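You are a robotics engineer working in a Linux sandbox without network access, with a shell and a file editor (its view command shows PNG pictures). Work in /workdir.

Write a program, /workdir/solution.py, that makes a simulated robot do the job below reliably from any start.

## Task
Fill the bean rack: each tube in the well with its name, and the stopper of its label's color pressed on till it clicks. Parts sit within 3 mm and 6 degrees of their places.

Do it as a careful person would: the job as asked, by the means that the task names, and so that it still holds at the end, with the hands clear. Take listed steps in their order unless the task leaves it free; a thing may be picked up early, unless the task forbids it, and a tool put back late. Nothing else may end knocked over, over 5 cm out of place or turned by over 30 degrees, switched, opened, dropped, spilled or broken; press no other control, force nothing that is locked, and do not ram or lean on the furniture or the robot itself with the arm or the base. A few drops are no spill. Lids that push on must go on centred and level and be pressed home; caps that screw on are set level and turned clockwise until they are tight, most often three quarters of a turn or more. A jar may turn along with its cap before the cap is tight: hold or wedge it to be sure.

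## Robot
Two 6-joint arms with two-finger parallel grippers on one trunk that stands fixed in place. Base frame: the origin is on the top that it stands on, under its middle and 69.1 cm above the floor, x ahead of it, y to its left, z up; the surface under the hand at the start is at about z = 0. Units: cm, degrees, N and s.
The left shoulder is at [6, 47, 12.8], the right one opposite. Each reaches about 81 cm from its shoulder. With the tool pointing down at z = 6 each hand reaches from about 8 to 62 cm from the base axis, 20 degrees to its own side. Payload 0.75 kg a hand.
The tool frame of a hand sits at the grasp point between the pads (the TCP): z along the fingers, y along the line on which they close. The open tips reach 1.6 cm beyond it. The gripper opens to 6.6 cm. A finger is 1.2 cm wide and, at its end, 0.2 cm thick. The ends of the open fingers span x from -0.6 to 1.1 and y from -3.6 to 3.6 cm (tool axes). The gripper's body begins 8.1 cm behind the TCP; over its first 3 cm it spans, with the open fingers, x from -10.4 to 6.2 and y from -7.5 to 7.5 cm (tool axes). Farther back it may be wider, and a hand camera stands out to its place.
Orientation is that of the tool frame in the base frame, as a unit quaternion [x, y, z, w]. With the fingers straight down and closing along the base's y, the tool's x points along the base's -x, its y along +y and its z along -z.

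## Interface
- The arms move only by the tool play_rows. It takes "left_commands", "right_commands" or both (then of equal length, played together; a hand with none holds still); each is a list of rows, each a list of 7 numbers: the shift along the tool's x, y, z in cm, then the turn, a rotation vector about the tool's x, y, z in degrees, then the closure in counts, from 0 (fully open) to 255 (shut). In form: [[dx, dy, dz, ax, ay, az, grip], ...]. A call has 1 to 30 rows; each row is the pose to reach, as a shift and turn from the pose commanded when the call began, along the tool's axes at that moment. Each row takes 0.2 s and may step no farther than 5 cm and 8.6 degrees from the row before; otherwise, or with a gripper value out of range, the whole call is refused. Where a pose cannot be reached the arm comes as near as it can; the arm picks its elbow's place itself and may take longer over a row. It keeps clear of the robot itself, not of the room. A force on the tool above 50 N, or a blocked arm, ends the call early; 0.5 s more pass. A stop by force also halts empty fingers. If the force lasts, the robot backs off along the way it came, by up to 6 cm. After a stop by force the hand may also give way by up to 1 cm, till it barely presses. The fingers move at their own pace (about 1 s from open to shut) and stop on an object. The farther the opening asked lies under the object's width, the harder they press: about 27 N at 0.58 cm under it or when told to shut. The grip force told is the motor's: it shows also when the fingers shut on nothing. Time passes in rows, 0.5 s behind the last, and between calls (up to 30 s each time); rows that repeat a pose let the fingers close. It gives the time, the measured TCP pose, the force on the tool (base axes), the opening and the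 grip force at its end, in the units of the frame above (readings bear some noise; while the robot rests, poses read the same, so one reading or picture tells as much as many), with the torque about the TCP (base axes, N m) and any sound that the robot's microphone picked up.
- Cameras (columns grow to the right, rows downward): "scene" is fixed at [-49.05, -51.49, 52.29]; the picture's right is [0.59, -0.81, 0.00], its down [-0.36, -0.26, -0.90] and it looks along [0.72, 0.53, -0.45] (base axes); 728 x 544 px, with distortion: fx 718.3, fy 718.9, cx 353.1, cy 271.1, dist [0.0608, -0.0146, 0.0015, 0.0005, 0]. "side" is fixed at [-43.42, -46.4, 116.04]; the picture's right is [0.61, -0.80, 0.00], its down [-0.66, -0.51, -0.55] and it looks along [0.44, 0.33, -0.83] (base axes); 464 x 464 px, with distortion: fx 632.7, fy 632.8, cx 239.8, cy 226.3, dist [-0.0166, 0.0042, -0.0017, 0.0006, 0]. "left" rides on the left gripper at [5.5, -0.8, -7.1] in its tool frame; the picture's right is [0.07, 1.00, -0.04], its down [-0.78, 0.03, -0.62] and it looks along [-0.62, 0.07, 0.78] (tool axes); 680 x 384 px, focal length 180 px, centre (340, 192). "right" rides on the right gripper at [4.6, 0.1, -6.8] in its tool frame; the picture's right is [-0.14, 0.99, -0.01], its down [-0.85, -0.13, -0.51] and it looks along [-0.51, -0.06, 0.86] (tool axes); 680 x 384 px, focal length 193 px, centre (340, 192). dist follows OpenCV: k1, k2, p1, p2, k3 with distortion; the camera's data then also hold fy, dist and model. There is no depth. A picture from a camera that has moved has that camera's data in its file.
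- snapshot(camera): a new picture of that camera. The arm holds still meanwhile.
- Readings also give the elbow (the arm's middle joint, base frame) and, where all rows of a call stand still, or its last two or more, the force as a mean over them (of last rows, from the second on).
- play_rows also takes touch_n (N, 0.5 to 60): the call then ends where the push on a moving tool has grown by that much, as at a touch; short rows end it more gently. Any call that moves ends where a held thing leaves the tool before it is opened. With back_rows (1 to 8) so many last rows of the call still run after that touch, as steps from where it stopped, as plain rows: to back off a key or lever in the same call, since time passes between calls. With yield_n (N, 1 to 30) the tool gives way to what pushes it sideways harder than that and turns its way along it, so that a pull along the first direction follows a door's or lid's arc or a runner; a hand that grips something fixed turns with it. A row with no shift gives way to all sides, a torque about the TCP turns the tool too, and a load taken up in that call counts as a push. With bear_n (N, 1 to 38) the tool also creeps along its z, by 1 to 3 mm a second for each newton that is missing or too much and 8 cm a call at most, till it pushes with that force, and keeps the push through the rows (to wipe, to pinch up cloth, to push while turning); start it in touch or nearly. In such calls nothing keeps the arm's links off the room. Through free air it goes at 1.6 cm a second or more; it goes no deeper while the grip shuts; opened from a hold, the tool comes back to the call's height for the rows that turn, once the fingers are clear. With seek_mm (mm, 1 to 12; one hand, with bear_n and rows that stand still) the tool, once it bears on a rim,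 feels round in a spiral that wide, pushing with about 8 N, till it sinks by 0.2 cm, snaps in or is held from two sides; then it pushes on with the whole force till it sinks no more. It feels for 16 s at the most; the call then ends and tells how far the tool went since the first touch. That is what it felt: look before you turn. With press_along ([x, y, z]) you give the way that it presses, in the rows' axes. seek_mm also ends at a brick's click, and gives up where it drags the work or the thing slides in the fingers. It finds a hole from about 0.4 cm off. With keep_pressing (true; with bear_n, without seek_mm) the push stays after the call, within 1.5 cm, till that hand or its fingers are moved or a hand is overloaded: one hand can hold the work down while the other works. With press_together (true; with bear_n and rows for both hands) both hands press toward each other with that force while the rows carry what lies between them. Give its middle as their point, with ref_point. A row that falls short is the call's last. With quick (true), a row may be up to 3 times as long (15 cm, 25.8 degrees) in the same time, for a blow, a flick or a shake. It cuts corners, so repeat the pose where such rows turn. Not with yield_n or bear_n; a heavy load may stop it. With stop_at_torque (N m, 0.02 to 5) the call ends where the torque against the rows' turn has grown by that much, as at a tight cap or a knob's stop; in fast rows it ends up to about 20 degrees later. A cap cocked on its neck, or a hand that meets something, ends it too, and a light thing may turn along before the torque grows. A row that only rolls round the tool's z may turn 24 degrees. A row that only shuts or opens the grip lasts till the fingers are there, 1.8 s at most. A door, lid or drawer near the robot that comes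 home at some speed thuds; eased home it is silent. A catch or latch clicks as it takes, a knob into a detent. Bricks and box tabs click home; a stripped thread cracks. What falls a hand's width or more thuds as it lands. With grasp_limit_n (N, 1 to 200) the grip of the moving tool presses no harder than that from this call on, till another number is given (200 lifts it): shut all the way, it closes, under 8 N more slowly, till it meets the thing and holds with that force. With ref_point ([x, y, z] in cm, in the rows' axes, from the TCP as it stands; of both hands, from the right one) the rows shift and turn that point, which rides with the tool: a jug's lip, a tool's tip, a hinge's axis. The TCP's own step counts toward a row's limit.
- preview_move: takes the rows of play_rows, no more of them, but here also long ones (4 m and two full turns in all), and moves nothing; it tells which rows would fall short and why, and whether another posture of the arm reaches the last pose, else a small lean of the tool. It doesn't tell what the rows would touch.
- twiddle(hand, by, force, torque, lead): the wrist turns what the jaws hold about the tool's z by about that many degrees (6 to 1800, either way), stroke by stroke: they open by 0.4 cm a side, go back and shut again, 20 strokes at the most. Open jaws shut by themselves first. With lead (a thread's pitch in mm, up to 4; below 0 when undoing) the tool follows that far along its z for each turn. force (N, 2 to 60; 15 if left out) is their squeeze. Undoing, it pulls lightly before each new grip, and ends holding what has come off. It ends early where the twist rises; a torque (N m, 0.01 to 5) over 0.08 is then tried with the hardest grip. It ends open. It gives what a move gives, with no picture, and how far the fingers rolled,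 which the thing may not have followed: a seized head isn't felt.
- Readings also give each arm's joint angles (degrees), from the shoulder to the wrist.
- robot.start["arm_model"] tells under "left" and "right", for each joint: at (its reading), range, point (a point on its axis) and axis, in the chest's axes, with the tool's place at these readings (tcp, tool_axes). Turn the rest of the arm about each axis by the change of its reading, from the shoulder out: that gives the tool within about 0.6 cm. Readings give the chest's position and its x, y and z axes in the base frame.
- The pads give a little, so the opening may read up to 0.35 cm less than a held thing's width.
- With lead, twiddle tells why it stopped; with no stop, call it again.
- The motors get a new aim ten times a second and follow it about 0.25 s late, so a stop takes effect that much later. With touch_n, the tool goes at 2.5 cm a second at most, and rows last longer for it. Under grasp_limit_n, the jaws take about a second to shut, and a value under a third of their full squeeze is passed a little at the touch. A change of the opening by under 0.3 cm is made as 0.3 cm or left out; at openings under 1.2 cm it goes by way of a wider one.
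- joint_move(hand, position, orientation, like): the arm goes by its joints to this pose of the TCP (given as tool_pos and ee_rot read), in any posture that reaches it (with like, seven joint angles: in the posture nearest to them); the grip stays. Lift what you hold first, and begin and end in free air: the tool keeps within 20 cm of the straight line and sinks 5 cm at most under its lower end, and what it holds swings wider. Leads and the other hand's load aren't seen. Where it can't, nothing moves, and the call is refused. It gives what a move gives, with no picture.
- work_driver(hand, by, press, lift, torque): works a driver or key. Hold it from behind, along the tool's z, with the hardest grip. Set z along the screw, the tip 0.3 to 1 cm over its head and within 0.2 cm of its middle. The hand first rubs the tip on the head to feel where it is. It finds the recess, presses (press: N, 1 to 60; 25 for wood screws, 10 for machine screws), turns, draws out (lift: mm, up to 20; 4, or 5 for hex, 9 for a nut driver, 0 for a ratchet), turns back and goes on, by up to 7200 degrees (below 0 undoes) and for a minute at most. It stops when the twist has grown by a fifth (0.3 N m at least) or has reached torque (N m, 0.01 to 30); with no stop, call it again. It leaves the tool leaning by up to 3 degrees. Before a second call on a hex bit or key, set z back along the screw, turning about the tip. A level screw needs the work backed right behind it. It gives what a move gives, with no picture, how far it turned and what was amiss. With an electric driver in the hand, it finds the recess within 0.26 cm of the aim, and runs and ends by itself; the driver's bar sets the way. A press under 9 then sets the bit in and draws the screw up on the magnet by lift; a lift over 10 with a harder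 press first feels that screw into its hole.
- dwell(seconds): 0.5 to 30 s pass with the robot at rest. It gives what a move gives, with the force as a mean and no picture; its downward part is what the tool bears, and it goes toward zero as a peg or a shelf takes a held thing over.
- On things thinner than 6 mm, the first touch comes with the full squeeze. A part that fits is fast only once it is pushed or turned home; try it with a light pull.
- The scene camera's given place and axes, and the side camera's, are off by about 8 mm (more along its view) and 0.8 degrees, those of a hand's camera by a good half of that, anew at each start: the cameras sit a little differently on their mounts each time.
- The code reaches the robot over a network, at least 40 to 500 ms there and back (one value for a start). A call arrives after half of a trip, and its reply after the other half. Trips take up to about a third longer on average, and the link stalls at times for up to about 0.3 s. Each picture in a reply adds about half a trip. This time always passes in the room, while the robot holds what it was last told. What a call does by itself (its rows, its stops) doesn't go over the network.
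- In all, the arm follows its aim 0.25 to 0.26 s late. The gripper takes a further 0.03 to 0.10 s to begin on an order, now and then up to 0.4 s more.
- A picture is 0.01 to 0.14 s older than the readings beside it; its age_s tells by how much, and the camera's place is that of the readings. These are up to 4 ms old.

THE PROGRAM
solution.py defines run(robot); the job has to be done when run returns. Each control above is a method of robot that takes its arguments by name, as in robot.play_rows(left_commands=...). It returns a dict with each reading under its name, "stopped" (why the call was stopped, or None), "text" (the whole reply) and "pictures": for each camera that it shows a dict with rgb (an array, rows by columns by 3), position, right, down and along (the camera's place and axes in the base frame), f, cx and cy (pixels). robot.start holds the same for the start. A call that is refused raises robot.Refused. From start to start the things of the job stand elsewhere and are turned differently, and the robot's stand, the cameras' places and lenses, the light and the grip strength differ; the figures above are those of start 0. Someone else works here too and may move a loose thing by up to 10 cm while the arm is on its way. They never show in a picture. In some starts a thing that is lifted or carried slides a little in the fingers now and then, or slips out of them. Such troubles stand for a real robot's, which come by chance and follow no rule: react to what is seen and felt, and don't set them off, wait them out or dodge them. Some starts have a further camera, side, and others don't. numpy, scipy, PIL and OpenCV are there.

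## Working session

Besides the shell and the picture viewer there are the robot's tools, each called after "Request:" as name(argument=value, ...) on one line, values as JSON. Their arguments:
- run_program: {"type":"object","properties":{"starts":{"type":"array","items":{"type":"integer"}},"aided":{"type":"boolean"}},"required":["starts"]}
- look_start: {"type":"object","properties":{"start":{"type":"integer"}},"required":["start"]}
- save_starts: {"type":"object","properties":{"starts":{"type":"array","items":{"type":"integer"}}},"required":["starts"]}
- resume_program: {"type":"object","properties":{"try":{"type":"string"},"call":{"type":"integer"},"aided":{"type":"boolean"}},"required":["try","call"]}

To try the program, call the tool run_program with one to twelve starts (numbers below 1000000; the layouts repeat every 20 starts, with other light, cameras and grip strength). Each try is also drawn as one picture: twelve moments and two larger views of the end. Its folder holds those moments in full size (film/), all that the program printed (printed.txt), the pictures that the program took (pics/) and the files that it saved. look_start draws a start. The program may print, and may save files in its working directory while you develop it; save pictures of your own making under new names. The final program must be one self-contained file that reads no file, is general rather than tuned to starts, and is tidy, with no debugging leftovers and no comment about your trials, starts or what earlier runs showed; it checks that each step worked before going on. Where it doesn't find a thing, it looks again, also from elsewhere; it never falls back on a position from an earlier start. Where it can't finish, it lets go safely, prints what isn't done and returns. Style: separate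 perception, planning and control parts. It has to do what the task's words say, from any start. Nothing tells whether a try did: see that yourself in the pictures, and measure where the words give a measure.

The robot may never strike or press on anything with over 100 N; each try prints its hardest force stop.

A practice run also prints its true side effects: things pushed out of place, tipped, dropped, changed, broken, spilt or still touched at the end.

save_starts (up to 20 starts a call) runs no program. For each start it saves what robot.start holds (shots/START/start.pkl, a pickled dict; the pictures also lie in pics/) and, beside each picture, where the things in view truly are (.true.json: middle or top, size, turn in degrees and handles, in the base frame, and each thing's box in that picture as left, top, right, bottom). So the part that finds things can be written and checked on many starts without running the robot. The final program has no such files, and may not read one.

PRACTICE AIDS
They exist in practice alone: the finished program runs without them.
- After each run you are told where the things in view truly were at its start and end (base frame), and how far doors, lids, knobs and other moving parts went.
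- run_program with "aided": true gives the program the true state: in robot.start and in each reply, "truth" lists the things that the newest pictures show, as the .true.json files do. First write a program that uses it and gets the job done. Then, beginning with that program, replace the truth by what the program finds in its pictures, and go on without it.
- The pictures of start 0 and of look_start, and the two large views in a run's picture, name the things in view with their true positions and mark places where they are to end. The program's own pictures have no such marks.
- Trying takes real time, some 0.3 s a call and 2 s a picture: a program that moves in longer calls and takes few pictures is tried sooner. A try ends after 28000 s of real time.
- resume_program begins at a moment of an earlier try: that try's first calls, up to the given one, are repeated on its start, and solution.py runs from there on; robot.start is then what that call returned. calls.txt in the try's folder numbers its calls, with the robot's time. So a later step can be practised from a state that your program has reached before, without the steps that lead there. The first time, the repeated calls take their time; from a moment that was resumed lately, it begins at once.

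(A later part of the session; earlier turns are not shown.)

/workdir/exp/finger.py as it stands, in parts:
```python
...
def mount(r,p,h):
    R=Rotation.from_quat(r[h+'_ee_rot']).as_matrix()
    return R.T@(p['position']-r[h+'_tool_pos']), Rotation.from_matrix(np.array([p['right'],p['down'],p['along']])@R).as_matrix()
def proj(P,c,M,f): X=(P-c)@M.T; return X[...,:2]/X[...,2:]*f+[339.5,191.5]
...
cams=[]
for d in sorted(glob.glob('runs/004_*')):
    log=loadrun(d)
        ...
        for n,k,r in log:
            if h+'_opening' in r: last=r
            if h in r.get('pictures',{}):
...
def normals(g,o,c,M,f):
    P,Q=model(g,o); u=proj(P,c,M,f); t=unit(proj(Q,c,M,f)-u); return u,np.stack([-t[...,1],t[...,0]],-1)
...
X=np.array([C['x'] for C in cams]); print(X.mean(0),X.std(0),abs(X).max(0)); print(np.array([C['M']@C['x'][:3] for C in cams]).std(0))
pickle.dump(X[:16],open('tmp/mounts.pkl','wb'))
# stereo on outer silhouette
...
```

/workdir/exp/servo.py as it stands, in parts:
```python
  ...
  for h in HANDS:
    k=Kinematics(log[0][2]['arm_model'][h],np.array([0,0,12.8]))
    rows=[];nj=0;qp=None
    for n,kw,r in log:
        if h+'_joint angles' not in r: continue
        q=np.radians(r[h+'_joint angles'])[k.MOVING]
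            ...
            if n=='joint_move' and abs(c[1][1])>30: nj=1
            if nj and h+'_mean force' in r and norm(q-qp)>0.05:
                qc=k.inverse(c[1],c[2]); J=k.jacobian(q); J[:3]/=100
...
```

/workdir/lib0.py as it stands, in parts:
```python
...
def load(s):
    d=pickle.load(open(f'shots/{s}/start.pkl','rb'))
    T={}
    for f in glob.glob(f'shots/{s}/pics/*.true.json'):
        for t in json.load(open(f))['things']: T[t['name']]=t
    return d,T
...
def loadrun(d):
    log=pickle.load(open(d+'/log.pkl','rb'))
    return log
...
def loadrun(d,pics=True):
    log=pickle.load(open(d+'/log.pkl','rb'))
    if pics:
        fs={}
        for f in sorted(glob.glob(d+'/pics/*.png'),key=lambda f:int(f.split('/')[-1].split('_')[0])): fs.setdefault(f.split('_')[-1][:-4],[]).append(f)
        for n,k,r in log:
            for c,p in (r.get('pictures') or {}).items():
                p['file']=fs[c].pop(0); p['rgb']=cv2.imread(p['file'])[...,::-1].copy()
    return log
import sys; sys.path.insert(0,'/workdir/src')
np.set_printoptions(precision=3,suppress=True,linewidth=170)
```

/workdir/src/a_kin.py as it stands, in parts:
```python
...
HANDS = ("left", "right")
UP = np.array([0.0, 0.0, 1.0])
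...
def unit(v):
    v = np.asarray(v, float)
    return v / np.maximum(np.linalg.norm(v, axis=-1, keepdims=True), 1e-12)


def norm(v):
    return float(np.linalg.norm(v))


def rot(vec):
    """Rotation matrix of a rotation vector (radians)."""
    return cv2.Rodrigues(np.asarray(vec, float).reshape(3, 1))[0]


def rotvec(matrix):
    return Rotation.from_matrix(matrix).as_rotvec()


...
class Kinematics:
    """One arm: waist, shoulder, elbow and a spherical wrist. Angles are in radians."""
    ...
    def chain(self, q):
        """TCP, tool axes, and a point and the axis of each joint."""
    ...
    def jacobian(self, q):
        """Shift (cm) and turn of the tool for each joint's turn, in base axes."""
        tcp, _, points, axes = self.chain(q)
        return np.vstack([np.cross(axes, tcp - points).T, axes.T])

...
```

```bash
cd /workdir && cat > src/b_see.py <<'E'
from a_kin import *  # DEV

# =============================================================================
# The parts, in cm at their usual size; the width and the height scale are measured
# =============================================================================

NAMES = {"blue": "JAVA", "yellow": "DECAF", "red": "KENYA", "green": "PERU"}
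COLOURS = tuple(NAMES)

TUBE_RADIUS, TUBE_HEIGHT = 1.75, 8.8
BAND_RADIUS, BAND_LOW, BAND_HIGH = 1.72, 3.5, 5.7
RIM_RADIUS, RIM_WIDTH = 1.63, 0.22
CAP_RADIUS, CAP_LOW, CAP_HIGH = 1.95, 0.8, 2.4
RACK_HALF = np.array([12.5, 4.5])
RACK_HEIGHT = 3.2
WELL_ALONG, WELL_ACROSS, WELL_RADIUS = np.array([-9.0, -3.0, 3.0, 9.0]), 1.4, 1.85
CARD_ACROSS, CARD_HALF = -2.8, np.array([2.75, 1.25])

# One finger of the shut gripper in tool axes: its hull, and three straight edges (point, direction, stretch).
FINGER_HULL = np.array([[0.8, 0, 1.6], [0.8, 0.2, 1.6], [-0.2, 0, 1.6], [2.7, 2.5, -4.7], [2.7, 0.5, -4.7],
                        [2.9, 2.7, -6.2], [2.9, 0.5, -6.2], [-3.6, 0.7, -8.0], [-3.6, 2.7, -8.0],
                        [1.5, 0.7, -8.0], [1.5, 2.7, -8.0]])
FINGER_EDGES = (([0.778, 0.0, 1.6], [-1.0, 0.0, 0.0], (0.2, 0.8)),
                ([-0.198, 0.0, 1.6], [-0.361, 0.1, -1.0], (0.3, 3.0)),
                ([0.778, 0.17, 1.6], [-0.204, -0.437, 1.0], (-2.5, -0.3)))


# =============================================================================
# Perception: single pictures
# =============================================================================

def sample(image, uv):
    """Image values at sub-pixel places of any array shape."""
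    flat = np.nan_to_num(uv.reshape(-1, 2)).astype(np.float32)
    padded = np.zeros((-(-max(len(flat), 1) // 1024) * 1024, 2), np.float32)
    padded[:len(flat)] = flat
    out = cv2.remap(image, padded.reshape(-1, 1024, 2), None, cv2.INTER_LINEAR, borderMode=cv2.BORDER_REPLICATE)
    return out.reshape((len(padded),) + image.shape[2:])[:len(flat)].reshape(uv.shape[:-1] + image.shape[2:])


def disc(radius):
    size = 2 * int(radius) + 1
    return cv2.getStructuringElement(cv2.MORPH_ELLIPSE, (size, size))


def peak(score, offsets):
    """Sub-sample place and height of the highest score in each row; 0 high where it lies at an end."""
    best = score.argmax(axis=1)
    k, rows = np.clip(best, 1, len(offsets) - 2), np.arange(len(score))
    a, b, c = score[rows, k - 1], score[rows, k], score[rows, k + 1]
    fine = np.clip(0.5 * (c - a) / np.maximum(2 * b - a - c, 1e-9), -0.5, 0.5)
    return offsets[k] + fine * (offsets[1] - offsets[0]), np.where(best == k, b, 0.0)


class View:
    """A picture as a pinhole camera. Its told pose is corrected by a shift and a turn about the pivot."""

    def __init__(self, name, picture):
        self.name = name
        self.focal = np.array([picture["f"], picture.get("fy", picture["f"])], float)
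        self.centre = np.array([picture["cx"], picture["cy"]], float) - 0.5
        rgb = np.ascontiguousarray(picture["rgb"], np.uint8)
        self.size = np.array(rgb.shape[1::-1])
        if picture.get("dist") is not None:
            lens = np.array([[self.focal[0], 0, self.centre[0]], [0, self.focal[1], self.centre[1]], [0, 0, 1]])
            maps = cv2.initUndistortRectifyMap(lens, np.array(picture["dist"], float), None, lens,
                                               rgb.shape[1::-1], cv2.CV_32FC1)
            rgb = cv2.remap(rgb, *maps, cv2.INTER_CUBIC, borderMode=cv2.BORDER_REPLICATE)
        self.sharp = rgb
        self.rgb = cv2.GaussianBlur(rgb.astype(np.float32), (0, 0), 0.6)
        self.told_pos = np.array(picture["position"], float)
        self.told_axes = Rotation.from_matrix(np.array([picture[k] for k in ("right", "down", "along")]).T).as_matrix()
        self.pos, self.axes, self.pivot = self.told_pos, self.told_axes, self.told_pos
        self.error = np.zeros(6)
        self.clear = np.ones(rgb.shape[:2], np.uint8)
        self.table = np.array([170.0, 125.0, 85.0])

    def correct(self, error):
        turn = rot(error[3:])
        self.error = error
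        self.pos = self.pivot + error[:3] + turn @ (self.told_pos - self.pivot)
        self.axes = turn @ self.told_axes

    def project(self, points):
        local = (points - self.pos) @ self.axes
        return local[..., :2] / np.maximum(local[..., 2:], 1e-3) * self.focal + self.centre

    def rays(self, uv):
        flat = (uv - self.centre) / self.focal
        return unit(np.concatenate([flat, np.ones_like(flat[..., :1])], axis=-1) @ self.axes.T)

    def on_level(self, uv, z):
        rays = self.rays(uv)
        return self.pos + rays * (z - self.pos[2]) / np.minimum(rays[..., 2:], -1e-3)

    def shows(self, uv, border=2):
        """Whether these pixels lie in the picture and clear of the own fingers."""
        inside = ((uv >= border) & (uv <= self.size - 1 - border)).all(axis=-1)
        index = np.where(inside[..., None], uv + 0.5, 0).astype(int)
        return inside & (self.clear[index[..., 1], index[..., 0]] > 0)

    def learn_table(self):
        """Take the table's colour as the most usual one over the work area."""
        grid = np.stack(np.meshgrid(np.arange(5, 60, 1.0), np.arange(-38, 38, 1.0), [0.0]), -1).reshape(-1, 3)
        uv = self.project(grid)
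        colours = sample(self.rgb, uv[self.shows(uv)])
        if len(colours) > 50:
            self.table = np.median(colours[colours[:, 0] >= 0.65 * np.percentile(colours[:, 0], 85)], axis=0)

    def tint(self, colour, rgb=None):
        """How strongly pixels have one of the four colours; above 0 they do."""
        logs = np.log((self.rgb if rgb is None else rgb) + 6.0)
        warm, rich = logs[..., 0] - logs[..., 1], logs[..., 1] - logs[..., 2]
        table = np.log(self.table + 6.0)
        table_warm, table_rich = table[0] - table[1], table[1] - table[2]
        lit = logs.max(axis=-1) - table.max()
        if colour == "red":
            tests = (warm - max(0.72, table_warm + 0.42), 0.8 * warm - rich, lit + 1.35)
        elif colour == "yellow":
            tests = (rich - max(0.85, table_rich + 0.36), 0.62 - warm, warm + 0.05, lit + 1.2)
        elif colour == "green":
            tests = (-0.17 - warm, rich - 0.12, lit + 1.8)
        else:
            tests = (-0.12 - rich, 0.02 - warm, -0.35 - warm - rich, lit + 1.8)
        return np.minimum.reduce(tests)

    def blobs(self, colour):
        """Convex outlines (pixels) of the patches of one colour."""
        mask = (self.tint(colour) > 0).astype(np.uint8) & self.clear
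        mask = cv2.morphologyEx(mask, cv2.MORPH_CLOSE, disc(2))
        contours = cv2.findContours(mask, cv2.RETR_EXTERNAL, cv2.CHAIN_APPROX_SIMPLE)[0]
        return [cv2.convexHull(c)[:, 0].astype(np.float32) for c in contours if cv2.contourArea(c) >= 10]


def arc(radius, height, first, last, count):
    """Points on a level arc, with its directions."""
    angles = first + (last - first) * (np.arange(count) + 0.5) / count
    c, s = np.cos(angles), np.sin(angles)
    return np.c_[radius * c, radius * s, np.full(count, height)], np.c_[-s, c, 0 * c] * np.sign(last - first)


def line(start, end, count, trim=0.12):
    """Points on a straight edge, with its directions."""
    start, end = np.asarray(start, float), np.asarray(end, float)
    steps = np.linspace(trim, 1 - trim, count)[:, None]
    return start + steps * (end - start), np.tile(unit(end - start), (count, 1))


def drum_edges(eye, radius, low, high, lid):
    """Outline of an upright drum (with lid) or of its wall alone, counter-clockwise as the eye sees it."""
    facing, away = math.atan2(eye[1], eye[0]), math.hypot(eye[0], eye[1])
    if away <= 1.05 * radius:
        return [arc(radius, high, 0, 2 * math.pi, 28)] if lid else []
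    half = math.acos(radius / away)
    ends = [radius * np.array([math.cos(a), math.sin(a), 0]) for a in (facing - half, facing + half)]
    edges = [arc(radius, low, facing - half, facing + half, 12),
             line(ends[1] + low * UP, ends[1] + high * UP, 3, 0.25),
             line(ends[0] + high * UP, ends[0] + low * UP, 3, 0.25)]
    if lid and eye[2] > high:
        return edges + [arc(radius, high, facing + half, facing - half + 2 * math.pi, 14)]
    return edges + [arc(radius, high, facing + 0.9 * half, facing - 0.9 * half, 10)]


def rack_edges(eye):
    corners = np.array([[-1, -1], [1, -1], [1, 1], [-1, 1], [-1, -1]])
    cards, block = [], []
    for a, b in zip(corners, corners[1:]):
        long_side = a[1] == b[1]
        for along in WELL_ALONG:
            middle = np.array([along, CARD_ACROSS])
            cards.append(line([*(middle + a * CARD_HALF), RACK_HEIGHT], [*(middle + b * CARD_HALF), RACK_HEIGHT],
                              4 if long_side else 3, 0.18))
        outward = (a + b) / 2
        level = 0.0 if eye[:2] @ outward > RACK_HALF @ abs(outward) else RACK_HEIGHT
        block.append(line([*(a * RACK_HALF), level], [*(b * RACK_HALF), level], 20 if long_side else 9, 0.05))
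    return {"card": cards, "block": block}


def model_edges(kind, eye):
    """The edges that a part shows to an eye in its own frame, by the sort of edge."""
    if kind == "rack":
        groups = rack_edges(eye)
    elif kind == "stopper":
        groups = {"paint": drum_edges(eye, CAP_RADIUS, CAP_LOW, CAP_HIGH, True)}
    else:
        groups = {"paint": drum_edges(eye, BAND_RADIUS, BAND_LOW, BAND_HIGH, False),
                  "rim": [arc(RIM_RADIUS, TUBE_HEIGHT, 0, 2 * math.pi, 28)]}
    return {sort: [np.vstack(part) for part in zip(*edges)] for sort, edges in groups.items() if edges}


def edge_scores(view, sort, colour, uv, normals, offsets, width):
    """How much the picture looks like this sort of edge, at offsets along each outward normal."""
    def at(shift):
        return sample(view.rgb, uv[:, None] + (offsets + np.reshape(shift, (-1, 1)))[..., None] * normals[:, None])

    if sort == "rim":
        gap = np.maximum(width, 1.6)
        inner, middle, outer = (np.log(at(s)[..., 2] + 20.0) for s in (-gap, 0.0, gap))
        flanks = (np.log(at(-0.3 * width)[..., 2] + 20.0) + np.log(at(0.3 * width)[..., 2] + 20.0))
        return 1.5 * ((middle + flanks) / 3 - np.maximum(inner, outer))
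    step = (at(0.6) - at(-0.6)) / view.table.max()
    inner, outer = at(-1.6), at(1.6)
    if sort == "paint":
        within, beyond = view.tint(colour, inner), view.tint(colour, at(2.2))
        gate = np.clip(1 + 6 * within, 0, 1) * np.clip(1 - 8 * beyond, 0, 1) * np.clip(8 * (within - beyond), 0, 1)
        return 1.5 * np.linalg.norm(step, axis=-1) * gate
    contrast = np.log((outer.mean(axis=-1) + 8) / (inner.mean(axis=-1) + 8))
    sign = -1.0 if sort == "card" else 1.0
    return np.maximum(sign * step.mean(axis=-1), 0) * np.clip(6 * (sign * contrast - 0.2), 0, 1) * 1.5
E
cat > exp/pnp.py <<'E'
import sys; sys.path.insert(0,'/workdir')
from lib0 import *
from b_see import *
import b_see
def things_of(T,rack=None):
    out=[]
    sxy=T['bean rack']['size'][0]/25; sz=(T['java bean tube']['size'][2])/8.8
    z0=np.mean([t['centre'][2]-t['size'][2]/2 for n,t in T.items() if 'tube' in n or 'stopper' in n or 'rack' in n]+[T['bean rack']['foot_top_z'][0]]*5)
    for c,n in NAMES.items():
        out.append(('tube',c,np.r_[T[n.lower()+' bean tube']['centre'][:2],z0],np.eye(3)))
        out.append(('stopper',c,np.r_[T[c+' stopper']['centre'][:2],z0],np.eye(3)))
    out.append(('rack',None,np.r_[T['bean rack']['centre'][:2],z0],rot([0,0,np.radians(T['bean rack']['yaw'])])))
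    return out,np.array([sxy,sxy,sz])
def trace(v,things,S,rng,sorts=('paint','card','block','rim')):
    out=[]
    for i,(kind,col,p,R) in enumerate(things):
        for sort,(L,D) in model_edges(kind,(v.pos-p)@R/S).items():
            if sort not in sorts: continue
            X=p+(L*S)@R.T; uv=v.project(X); t=unit(v.project(X+.01*D@R.T)-uv); n=np.c_[-t[:,1],t[:,0]]
            w=abs(((v.project(X+unit(L*[1,1,0])*RIM_WIDTH)-uv)*n).sum(1))
            off=np.arange(-rng,rng+.01,.5); sc=edge_scores(v,sort,col,uv,n,off,w)
            o,h=peak(sc,off); m=uv+o[:,None]*n; ok=(h>.08)&v.shows(m)&v.shows(uv)
            if ok.sum()>2: out.append((i,sort,L[ok],X[ok],m[ok],n[ok]))
    return out
def finger_clear(v,tp,tR,o):
    from scipy.spatial import ConvexHull
    uv=np.stack(np.meshgrid(np.arange(0,680,2)+.5,np.arange(0,384,2)+.5),-1); d=v.rays(uv)@tR; c=(v.pos-tp)@tR; hid=0
    for sg in (-1,1):
        E=ConvexHull((FINGER_HULL+[0,o/2,0])*[1,sg,1]).equations; a=d@E[:,:3].T; b=-(E[:,:3]@c+E[:,3]); t=b/np.where(abs(a)<1e-9,1e-9,a)
        hid=hid|(np.maximum(np.where(a<0,t,-1e9).max(-1),0)<np.where(a>0,t,1e9).min(-1))
    return 1-cv2.dilate(cv2.resize(hid.astype(np.uint8),(680,384),interpolation=cv2.INTER_NEAREST),disc(3))
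def coarse(v,things,S):
    # brute force over rotations on blurred feature maps
    maps={c:cv2.GaussianBlur(((v.tint(c)>0)*v.clear).astype('f'),(0,0),3) for c in COLOURS}
    g=np.log(cv2.dilate(v.rgb.mean(2),disc(1))+8)-np.log(v.table.mean()+8); maps['g']=cv2.GaussianBlur((np.clip(g,-.7,.4)*v.clear).astype('f'),(0,0),2)
    pts=[]
    for kind,col,p,R in things:
        if kind=='stopper': pts.append((col,p+S*[0,0,1.8],1))
        elif kind=='tube': pts.append((col,p+S*[0,0,4.6]+unit((v.pos-p)*[1,1,0])*1.3,1.5))
        else:
            for a in WELL_ALONG: pts+=[('g',p+R@(S*[a,-2.8,3.2]),1),('g',p+R@(S*[a*1.2,0,3.2]),-.4),('g',p+R@(S*[a*1.2,3,3.2]),-.4)]
    P=np.array([p[1] for p in pts]); best=np.zeros(6); rs=np.random.RandomState(0)
    for s in (1,.5,.25,.12):
        E=best+rs.randn(6000,6)*np.array([.6,.6,.6,.05,.05,.05])*s; Rm=Rotation.from_rotvec(E[:,3:]).as_matrix()
        v.correct(np.zeros(6)); uv=v.project(np.einsum('kpi,kij->kpj',P[None]-v.pivot-E[:,None,:3],Rm)+v.pivot)
        sc=sum(w*sample(maps[m],uv[:,j])*v.shows(uv[:,j]) for j,(m,_,w) in enumerate(pts))-.03*((E/[.6,.6,.6,.05,.05,.05])**2).sum(1)
        best=E[sc.argmax()]
    v.correct(best); return sc.max()
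if __name__=='__main__':
  X=pickle.load(open('tmp/mounts.pkl','rb')); res=[]; ims=[]
  for di,d in enumerate(sorted(glob.glob('runs/004_*'))):
    log=loadrun(d); T={t['name']:t for t in log[0][2]['truth']}; things,S=things_of(T); clear={}
    for n,k,r in log:
        if 'left_opening' in r: last=r
        for c,p in r.get('pictures',{}).items():
            if c not in HANDS or last[c+'_opening']<6: continue
            v=View(c,p); x=X[2*di+HANDS.index(c)]; tp=np.array(last[c+'_tool_pos']); tR=Rotation.from_quat(last[c+'_ee_rot']).as_matrix()
            v.told_pos=v.told_pos+tR@(x[:3]+[.29,0,0]); v.told_axes=tR@rot(-x[3:])@tR.T@v.told_axes; v.pivot=tp; v.correct(np.zeros(6))
            if c not in clear: clear[c]=finger_clear(v,tp,tR,6.61)
            v.clear=clear[c]; v.learn_table(); sc=coarse(v,things,S)
            for rng in (6,4,3,2.5):
                M=trace(v,things,S,rng,('paint','card','block'))
                if not M: break
                XX,U,N=[np.vstack([m[j] for m in M]) for j in (3,4,5)]
                def f(e): v.correct(e); return np.r_[((v.project(XX)-U)*N).sum(1),e/[1,1,1,.1,.1,.1]*.3]
                o=optimize.least_squares(f,v.error,loss='cauchy',f_scale=rng/4); f(o.x)
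            if not M: continue
            sd=np.sqrt(np.diag(np.linalg.inv(o.jac.T@o.jac)))
            M=trace(v,things,S,3)
            res.append(dict(d=d,h=c,q=np.radians(last[c+'_joint angles'])[Kinematics.MOVING],e=o.x,sd=sd,n=len(XX),med=np.median(abs(o.fun)),F=np.r_[last.get(c+'_mean force',last[c+'_ft_force']),last[c+'_torque']],M=M,things=things,S=S,cam=(v.told_pos,v.told_axes,v.pivot,v.focal,v.centre),model=log[0][2]['arm_model'][c],file=p['file']))
            if di in(1,6): print(d[-7:],c[0],np.degrees(res[-1]['q']).round(0),o.x[:3].round(2),np.degrees(o.x[3:]).round(1),len(XX),round(res[-1]['med'],2),np.degrees(sd[3:]).max().round(2))
  pickle.dump(res,open('tmp/pnp.pkl','wb'))
E
time python3 exp/pnp.py
```

```text
_start1 r [42. 10. 79.  0. 92. 41.] [-0.5  -1.74 -0.18] [5.4 3.5 2. ] 84 0.63 0.64
_start1 l [51. 15. 68.  0. 99. 51.] [ 0.23 -0.32 -0.15] [-2.6 -0.2  3.1] 137 0.37 0.74
_start1 r [ 21. -16.  90.  -0. 108.   1.] [ 0.18 -0.11 -0.09] [3.  4.3 1.6] 183 0.3 0.4
_start1 l [ 21. -16.  90.  -0. 108.   1.] [ 0.25 -0.25  0.24] [-0.4 -1.6  3.4] 242 0.4 0.48
_start1 l [ 57. -32. 104.  -1.  99.   6.] [-0.13 -0.7   0.27] [-2.1 -0.3  3.2] 172 0.31 0.71
_start1 l [ 72. -16.  92.   0. 105.  62.] [ 0.76 -0.67  0.44] [-2.3  1.6  3.2] 167 0.28 0.71
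_start1 l [69. -6. 85. -6. 84. 19.] [-0.41 -0.66  0.13] [-2.9  0.4  2.7] 233 0.33 0.4
_start1 l [ 67.  20.  49. -11. 101.  43.] [-0.89 -0.75 -0.01] [-3.  -1.5  2.7] 189 0.36 0.71
_start1 l [54. 14. 66. -3. 68.  4.] [ 1.64 -1.52 -0.04] [-2.1  3.2  1.2] 51 0.3 1.71
_start1 l [38. 17. 60.  4. 70. -7.] [ 0.33  0.64 -2.25] [-5.8  0.4  2.4] 24 0.21 4.54
_start1 l [ 24.  16.  57.  13. 101. -53.] [ 0.02 -0.27 -0.22] [-1.  -0.7  3.9] 151 0.29 0.32
_start1 l [ 13.  36.  20.  11. 122. -70.] [0.43 0.07 0.15] [ 0.1 -1.3  4.3] 107 0.39 0.32
_start1 l [ 30. -12.  90.   0.  88.   0.] [ 0.33 -0.42  0.07] [-1.7 -0.6  3.2] 244 0.41 0.35
_start1 l [ 45.  -7.  83.  -0. 105.  85.] [ 4.24 -0.31 -0.57] [-2.1  6.9  3.6] 60 0.26 1.76
_start1 l [ 49. -10.  86.  -0. 105. -91.] [ 0.07 -0.47 -0.05] [-1.4 -1.1  3.4] 142 0.3 0.62
_start1 l [ 21. -16.  91.   0. 107.   0.] [ 0.37 -0.22  0.13] [-0.6 -1.4  3.4] 243 0.39 0.47
_start1 r [ 56. -32. 104.  -1.  98.   6.] [ 0.11 -0.76 -0.01] [0.4 5.  1.7] 274 0.36 0.4
_start1 r [ 72. -16.  92.  -0. 105.  62.] [ 0.15 -1.15  0.09] [-0.5  4.9  1.5] 184 0.32 0.31
_start1 r [69. -6. 85. -6. 84. 18.] [ 0.24 -1.15 -0.23] [-0.8  4.4  1. ] 291 0.3 0.21
_start1 r [ 67.  20.  49. -11. 102.  43.] [ 0.28 -1.22 -0.12] [-0.5  4.4  1.4] 210 0.33 0.39
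_start1 r [54. 14. 66. -2. 68.  4.] [ 0.89 -1.12 -0.74] [0.6 5.  1.1] 82 0.33 0.84
_start1 r [39. 17. 60.  4. 70. -6.] [ 0.58 -2.23 -2.38] [4.  4.9 1. ] 58 0.27 2.81
_start1 r [ 24.  16.  57.  13. 101. -52.] [ 0.23 -0.61  0.2 ] [2.3 3.5 2.1] 230 0.31 0.42
_start1 r [ 13.  38.  17.  11. 122. -70.] [-0.45  0.07 -0.26] [2.1 3.3 4. ] 173 0.29 0.52
_start1 r [ 30. -12.  89.  -0.  89.  -0.] [-0.25 -0.46 -0.28] [2.3 3.7 1.2] 205 0.32 0.22
_start1 r [ 45.  -7.  84.  -0. 105.  85.] [ 0.24 -0.81 -0.08] [2.  5.1 1.6] 69 0.19 1.78
_start1 r [ 49. -10.  87.  -0. 105. -90.] [ 0.12 -0.79 -0.05] [1.1 4.7 1.5] 145 0.26 0.39
_start1 r [ 21. -16.  90.   0. 107.   0.] [ 0.16 -0.04  0.08] [2.8 4.2 1.5] 182 0.33 0.46
_start6 r [ 52.  16.  62.   0. 103.  51.] [-0.76  0.76  0.11] [ 0.9 -2.9  3.1] 217 0.32 0.23
_start6 l [ 52.  18.  60.   0. 103.  52.] [-0.55 -0.41 -0.05] [-0.9 -1.   0.5] 185 0.3 0.36
_start6 r [ 21. -16.  90.   0. 108.   1.] [ 0.64  0.4  -0.05] [-0.  -1.2  3.2] 204 0.34 0.33
_start6 l [ 21. -16.  90.  -0. 108.   1.] [-0.17 -0.24  0.23] [-0.4 -0.7  0.7] 228 0.32 0.33
_start6 l [ 55. -32. 105.  -1.  98.   5.] [-0.72 -0.38  0.04] [-0.8 -0.7  0.6] 224 0.31 0.4
_start6 l [ 72. -16.  93.  -0. 105.  62.] [-0.8  -0.27 -0.22] [-1.4 -0.5  0.6] 209 0.35 0.38
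_start6 l [69. -6. 84. -6. 84. 18.] [-0.82 -0.36 -0.12] [-1.  -0.7  0.4] 255 0.3 0.28
_start6 l [ 67.  21.  48. -11. 102.  43.] [-0.9  -0.34 -0.13] [-1.1 -1.2  0.2] 198 0.27 0.3
_start6 l [54. 14. 66. -3. 68.  4.] [-0.67  0.25 -0.19] [-2.  -1.2  0.1] 69 0.31 0.85
_start6 l [38. 17. 60.  4. 69. -6.] [0.15 1.36 1.2 ] [-1.7  0.6  0.9] 32 0.14 8.53
_start6 l [ 24.  16.  57.  13. 101. -52.] [-0.08 -0.11  0.38] [-0.5 -0.9  0.8] 205 0.28 0.32
_start6 l [ 13.  37.  20.  12. 122. -70.] [-0.31 -0.    0.51] [-0.3 -1.7  0.7] 160 0.3 0.49
_start6 l [ 30. -11.  89.   0.  89.  -0.] [-0.51 -0.31  0.27] [-0.6 -1.1  0.7] 190 0.3 0.42
_start6 l [ 45.  -7.  84.  -0. 105.  85.] [-1.07  0.13 -0.09] [-2.2 -2.   0.5] 104 0.23 0.79
_start6 l [ 49. -10.  87.  -0. 105. -90.] [-0.07  0.04 -0.21] [-1.6 -0.5  0.7] 170 0.28 0.49
_start6 l [ 21. -16.  91.  -0. 107.   0.] [-0.05 -0.15  0.13] [-0.6 -0.5  0.6] 230 0.35 0.31
_start6 r [ 55. -32. 105.  -1.  98.   5.] [-0.76  0.67  0.26] [ 0.6 -3.1  2.9] 233 0.28 0.34
_start6 r [ 72. -16.  92.  -0. 105.  62.] [-0.62  1.13  0.31] [ 1.1 -1.5  3. ] 169 0.34 0.31
_start6 r [69. -6. 85. -6. 84. 19.] [-0.89  0.79  0.17] [ 0.8 -3.1  3.1] 263 0.33 0.2
_start6 r [ 67.  21.  48. -11. 102.  43.] [-1.1   0.85  0.03] [ 0.6 -3.1  3.3] 192 0.31 0.36
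_start6 r [54. 14. 66. -2. 68.  4.] [-1.33  0.58  0.4 ] [ 0.1 -4.6  2.2] 93 0.3 0.71
_start6 r [39. 17. 60.  4. 70. -7.] [-2.04  0.5   0.96] [-1.1 -5.4  1.3] 73 0.29 1.23
_start6 r [ 24.  16.  57.  13. 101. -53.] [-0.03  0.15  0.1 ] [ 0.3 -3.   2.5] 221 0.31 0.22
_start6 r [ 13.  37.  18.  11. 122. -70.] [0.23 0.4  0.3 ] [-0.3 -2.8  2.9] 208 0.37 0.32
_start6 r [ 30. -12.  89.  -0.  89.   0.] [0.1  0.48 0.47] [-0.7 -2.3  3.1] 239 0.42 0.25
_start6 r [ 45.  -7.  84.  -0. 105.  84.] [-1.15  0.8  -0.72] [ 0.8 -4.3  3. ] 64 0.35 1.97
_start6 r [ 49. -10.  86.   0. 105. -91.] [-0.2   0.48 -0.03] [ 1.2 -2.4  3.1] 192 0.34 0.37
_start6 r [ 21. -16.  90.   0. 107.   0.] [0.61 0.36 0.05] [-0.1 -1.3  3.2] 206 0.35 0.34
real	0m43.607s
user	0m43.143s
sys	0m0.184s
```

```bash
cd /workdir && cat > exp/shape.py <<'E'
import sys; sys.path.insert(0,'/workdir')
from lib0 import *
from b_see import *
import scipy.sparse as sp
res=[r for r in pickle.load(open('tmp/pnp.pkl','rb')) if r['n']>100]
names='band_r band_lo band_hi rim_r rim_z cap_r cap_lo cap_hi card_u card_v pitch across card_z blk_u blk_v blk_z b_paint b_card b_block b_band'.split()
ds=sorted({r['d'] for r in res}); ns=len(names); NW=ns+22*len(ds); N=NW+6*len(res)
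rows=[];R=[];SO=[]
for vi,r in enumerate(res):
    tp,ta,pv,f,c=r['cam']; e=r['e']; T=rot(e[3:]); pos=pv+e[:3]+T@(tp-pv); ax=T@ta; S=r['S']; w0=ns+22*ds.index(r['d'])
    for i,sort,L,X,U,Nn in r['M']:
        kind,col,p,Rt=r['things'][i]; l=(X-pos)@ax; uv=l[:,:2]/l[:,2:]*f+c; nf=Nn*f
        g=(np.c_[nf,-(nf*l[:,:2]).sum(1)/l[:,2]]/l[:,2:])@ax.T; gl=g@Rt; J=np.zeros((len(L),N)); rad=(gl*unit(L*[1,1,0])).sum(1); s=lambda n,v:J.__setitem__((slice(None),names.index(n)),v)
        J[:,NW+6*vi:NW+6*vi+3]=-g; J[:,NW+6*vi+3:NW+6*vi+6]=-np.cross(X-pv-e[:3],g)
        J[:,w0+2*i:w0+2*i+2]=g[:,:2]; J[:,w0+19]=g[:,2]; J[:,w0+20]=(gl*L)[:,:2].sum(1); J[:,w0+21]=(gl*L)[:,2]
        if kind=='rack': J[:,w0+18]=np.cross(X-p,g)[:,2]
        if sort=='rim': s('rim_r',rad); s('rim_z',g[:,2])
        elif kind=='tube': s('band_r',rad); s('band_lo',g[:,2]*(L[:,2]<4.6)); s('band_hi',g[:,2]*(L[:,2]>4.6)); s('b_band',1)
        elif kind=='stopper': s('cap_r',rad); s('cap_lo',g[:,2]*(L[:,2]<1.6)); s('cap_hi',g[:,2]*(L[:,2]>1.6)); s('b_paint',1)
        elif sort=='card':
            k=np.round((L[:,0]+9)/6)-1.5; s('card_u',gl[:,0]*np.sign(L[:,0]-6*k)); s('card_v',gl[:,1]*np.sign(L[:,1]+2.8)); s('pitch',gl[:,0]*k); s('across',gl[:,1]); s('card_z',g[:,2]); s('b_card',1)
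        else: s('blk_u',gl[:,0]*np.sign(L[:,0])); s('blk_v',gl[:,1]*np.sign(L[:,1])); s('b_block',1); s('blk_z',g[:,2]*(L[:,2]>1))
        rows.append(sp.csr_matrix(J)); R.append(((uv-U)*Nn).sum(1)); SO+=[kind+sort]*len(L)
J=sp.vstack(rows); R=np.concatenate(R); SO=np.array(SO)
pri=np.r_[np.ones(ns),np.tile(np.r_[[.03]*18,.005,.03,.0012,.0035],len(ds)),np.tile([2,2,2,.1,.1,.1],len(res))]
x=np.zeros(N)
for it in range(12):
    r=R+J@x; w=1/(1+(r/.4)**2)/.7**2; H=(J.T@sp.diags(w)@J).toarray()+np.diag(pri**-2); x=-np.linalg.solve(H,J.T@(w*R))
print({n:float(round(v,3)) for n,v in zip(names,x)})
for s in set(SO): print(s,(SO==s).sum(),np.percentile(abs(r[SO==s]),[50,75,90]))
C=np.linalg.inv(H)
for vi,r in enumerate(res):
    ix=slice(NW+6*vi,NW+6*vi+6); r['e']=np.r_[r['e'][:3]+x[ix][:3],rotvec(rot(x[ix][3:])@rot(r['e'][3:]))]; r['H']=H[ix,ix]; del r['M']
pickle.dump(res,open('tmp/pnp2.pkl','wb'))
E
python3 exp/shape.py
```

```text
{'band_r': -0.031, 'band_lo': -0.087, 'band_hi': 0.172, 'rim_r': 0.043, 'rim_z': 0.007, 'cap_r': -0.02, 'cap_lo': -0.152, 'cap_hi': -0.234, 'card_u': -0.039, 'card_v': -0.025, 'pitch': 0.007, 'across': 0.096, 'card_z': -0.06, 'blk_u': 0.017, 'blk_v': 0.015, 'blk_z': -0.161, 'b_paint': -0.262, 'b_card': 0.135, 'b_block': -0.152, 'b_band': -0.069}
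tubepaint 7741 [0.286 0.66  1.76 ]
stopperpaint 13741 [0.189 0.36  0.742]
rackblock 6887 [0.117 0.211 0.347]
tuberim 7026 [0.224 0.552 1.013]
rackcard 7231 [0.131 0.231 0.354]
```

```bash
cd /workdir && cat > exp/kinerr.py <<'E'
import sys; sys.path.insert(0,'/workdir')
from lib0 import *
from b_see import *
res=pickle.load(open('tmp/pnp2.pkl','rb'))
def skew(v): return np.array([[0,-v[2],v[1]],[v[2],0,-v[0]],[-v[1],v[0],0]])
def groups(r):
    k=Kinematics(r['model'],np.array([0,0,12.8])); q=r['q']; tcp,R,P,A=k.chain(q); J=k.jacobian(q); I=np.eye(3); Z=0*I
    lev=lambda X:np.array([np.cross(X-P[i],-UP)@A[i] for i in range(6)])/30
    tw=lambda axes,p:np.vstack([-skew(tcp-p)@axes,axes])
    W=rot(A[0]*q[0])
    g={'bt':np.vstack([I,Z]),'br':tw(I,P[0]),'wr':tw(I,tcp),'j0':J[:,:1],'j12':J[:,1:3],'j345':J[:,3:],'tt':np.vstack([R,Z]),'tr':tw(R,tcp-7*R[:,2]+5*R[:,0]),
       'flex':np.c_[J[:,1]*(lev(P[4])[1]+.3*(lev(tcp)-lev(P[4]))[1]),J[:,2]*(lev(P[4])[2]+.3*(lev(tcp)-lev(P[4]))[2]),J[:,4]*lev(tcp)[4]],
       'len':np.vstack([np.c_[unit(P[2]-P[1]),unit(P[4]-P[2]),W[:,0],W[:,1]],np.zeros((3,4))]),
       'twist':np.c_[tw(W[:,:1],P[1]),tw(unit(P[2]-P[1])[:,None],P[1])],
       'lin':np.vstack([np.kron(I,(tcp-[30,np.sign(P[0,1])*20,30])/30),np.zeros((3,9))])}
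    return g
arms={}
for r in res: r['g']=groups(r); arms.setdefault((r['d'],r['h']),[]).append(r)
G=list(res[0]['g']); 
def build(rs,s):
    Phi=np.vstack([np.hstack([r['g'][n]*s[i] for i,n in enumerate(G)]) for r in rs])
    from scipy.linalg import block_diag
    Nz=block_diag(*[np.linalg.inv(r['H'])*s[-1]**2+np.diag([s[-3]]*3+[s[-2]]*3)**2 for r in rs])
    return Phi,Nz,np.concatenate([r['e'] for r in rs])
def nll(ls):
    s=np.exp(ls); t=0
    for rs in arms.values():
        Phi,Nz,e=build(rs,s); K=Phi@Phi.T+Nz; t+=e@np.linalg.solve(K,e)+np.linalg.slogdet(K)[1]
    return t/2
s=np.array([1,.02,.02,.02,.02,.02,.1,.005,.01,.2,.005,.2,.05,.002,1.])
for rnd in range(2):
  for key,rs in arms.items():
    while True:
        Phi,Nz,e=build(rs,s); a=np.linalg.solve(Phi@Phi.T+Nz,e); chi=(a*(Nz@a)).reshape(-1,6).sum(1)
        if chi.max()<30: break
        print('drop',key,chi.max().round()); rs.pop(chi.argmax())
  o=optimize.minimize(nll,np.log(s),method='L-BFGS-B',options=dict(maxiter=40)); s=np.exp(o.x)
  print(o.fun,{n:float(v.round(4)) for n,v in zip(G+['np','nr','k'],s)})
for key,rs in arms.items():
    Phi,Nz,e=build(rs,s); a=np.linalg.solve(Phi@Phi.T+Nz,e); th=Phi.T@a; i=0; out=[]
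    for j,n in enumerate(G):
        m=rs[0]['g'][n].shape[1]; v=th[i:i+m]*s[j]; i+=m
        if n in('bt','br','wr','j0','j12','j345','flex'): out.append(f"{n}{(v if n=='bt' else np.degrees(v)).round(1)}")
    print(' '.join(out))
E
OPENBLAS_NUM_THREADS=1 python3 exp/kinerr.py
```

```text
drop ('runs/004_start1', 'right') 48.0
-4070.451804883073 {'bt': 0.3187, 'br': 0.0039, 'wr': 0.0, 'j0': 0.0086, 'j12': 0.0037, 'j345': 0.0332, 'tt': 0.0356, 'tr': 0.0024, 'flex': 0.0011, 'len': 0.0569, 'twist': 0.0021, 'lin': 0.0638, 'np': 0.0214, 'nr': 0.0005, 'k': 0.8038}
drop ('runs/004_start1', 'left') 65.0
drop ('runs/004_start2', 'right') 33.0
drop ('runs/004_start25', 'left') 40.0
-4184.558087308463 {'bt': 0.3282, 'br': 0.0041, 'wr': 0.0, 'j0': 0.0094, 'j12': 0.0042, 'j345': 0.0332, 'tt': 0.0391, 'tr': 0.0024, 'flex': 0.0006, 'len': 0.0181, 'twist': 0.0014, 'lin': 0.0281, 'np': 0.0134, 'nr': 0.0002, 'k': 0.8045}
bt[ 0.3 -0.1 -0.1] br[-0.1 -0.1 -0.1] wr[ 0. -0.  0.] j0[-0.4] j12[-0.  -0.3] j345[ 1.9  0.8 -1.2] flex[-0. -0. -0.]
bt[0.2 0.  0. ] br[ 0.2  0.1 -0.1] wr[0. 0. 0.] j0[0.3] j12[-0.2  0.1] j345[-0.3  0.2  1.4] flex[-0.  0.  0.]
bt[-0.7  0.1  0. ] br[ 0.3  0.  -0. ] wr[ 0. -0. -0.] j0[0.2] j12[-0.1  0.2] j345[-0.1 -2.6  3.5] flex[-0.  0. -0.]
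bt[ 1.  -0.4 -0.1] br[ 0.2  0.1 -0.2] wr[-0. -0.  0.] j0[-0.8] j12[-0.2  0.1] j345[ 3.8  2.2 -1.6] flex[ 0.  0. -0.]
bt[-0.3  0.3 -0.2] br[-0.2 -0.1  0.1] wr[0. 0. 0.] j0[0.5] j12[ 0.2 -0.3] j345[-2.3 -0.6  2.6] flex[ 0. -0.  0.]
bt[-0.   0.1  0.1] br[ 0.1 -0.1 -0. ] wr[-0. -0. -0.] j0[0.2] j12[ 0.2 -0.2] j345[-0.1 -0.1 -0.6] flex[ 0. -0.  0.]
bt[-1.  -0.5 -0. ] br[ 0.2  0.5 -0.2] wr[-0.  0. -0.] j0[-1.1] j12[-0.3 -0.2] j345[ 4.4 -2.6  0.8] flex[-0. -0.  0.]
bt[ 0.2  0.1 -0.1] br[-0.1 -0.1  0. ] wr[-0. -0.  0.] j0[-0.2] j12[ 0.1 -0.1] j345[ 1.1  0.7 -1. ] flex[ 0. -0. -0.]
bt[-0.   0.   0.2] br[-0.2  0.2 -0. ] wr[ 0. -0. -0.] j0[-0.3] j12[-0.  -0.3] j345[ 0.5  0.7 -0.5] flex[0. 0. 0.]
bt[-0.8  0.1  0.2] br[ 0.2  0.6 -0. ] wr[ 0. -0.  0.] j0[0.1] j12[-0.3 -0.2] j345[-0.1 -1.9 -2. ] flex[-0.  0.  0.]
bt[-0.4  0.   0.1] br[-0.2  0.4 -0. ] wr[0. 0. 0.] j0[-0.] j12[-0.3 -0.2] j345[-0.3 -0.4 -1.4] flex[-0. -0. -0.]
bt[-0.2  0.2  0.1] br[0.1 0.  0.1] wr[-0. -0.  0.] j0[-0.3] j12[ 0.1 -0. ] j345[ 1.3 -0.6 -3.8] flex[-0.  0.  0.]
bt[-0.7  0.1 -0.2] br[-0.1 -0.3  0. ] wr[-0. -0. -0.] j0[0.2] j12[ 0.2 -0.4] j345[-0.7 -1.9 -3. ] flex[0. 0. 0.]
bt[-0.3  0.1 -0.1] br[ 0.1 -0.3  0. ] wr[-0. -0. -0.] j0[-0.1] j12[0.1 0.1] j345[ 0.5 -1.3  0.4] flex[-0.  0.  0.]
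bt[-0.  -0.3  0.1] br[ 0.1 -0.3 -0.2] wr[ 0. -0. -0.] j0[-1.] j12[ 0.2 -0.1] j345[ 3.8 -0.2 -4. ] flex[0. 0. 0.]
bt[-0.2  0.1 -0.1] br[0.  0.4 0. ] wr[-0.  0. -0.] j0[-0.2] j12[-0.2 -0.4] j345[ 0.8 -0.2 -3. ] flex[ 0. -0.  0.]
```

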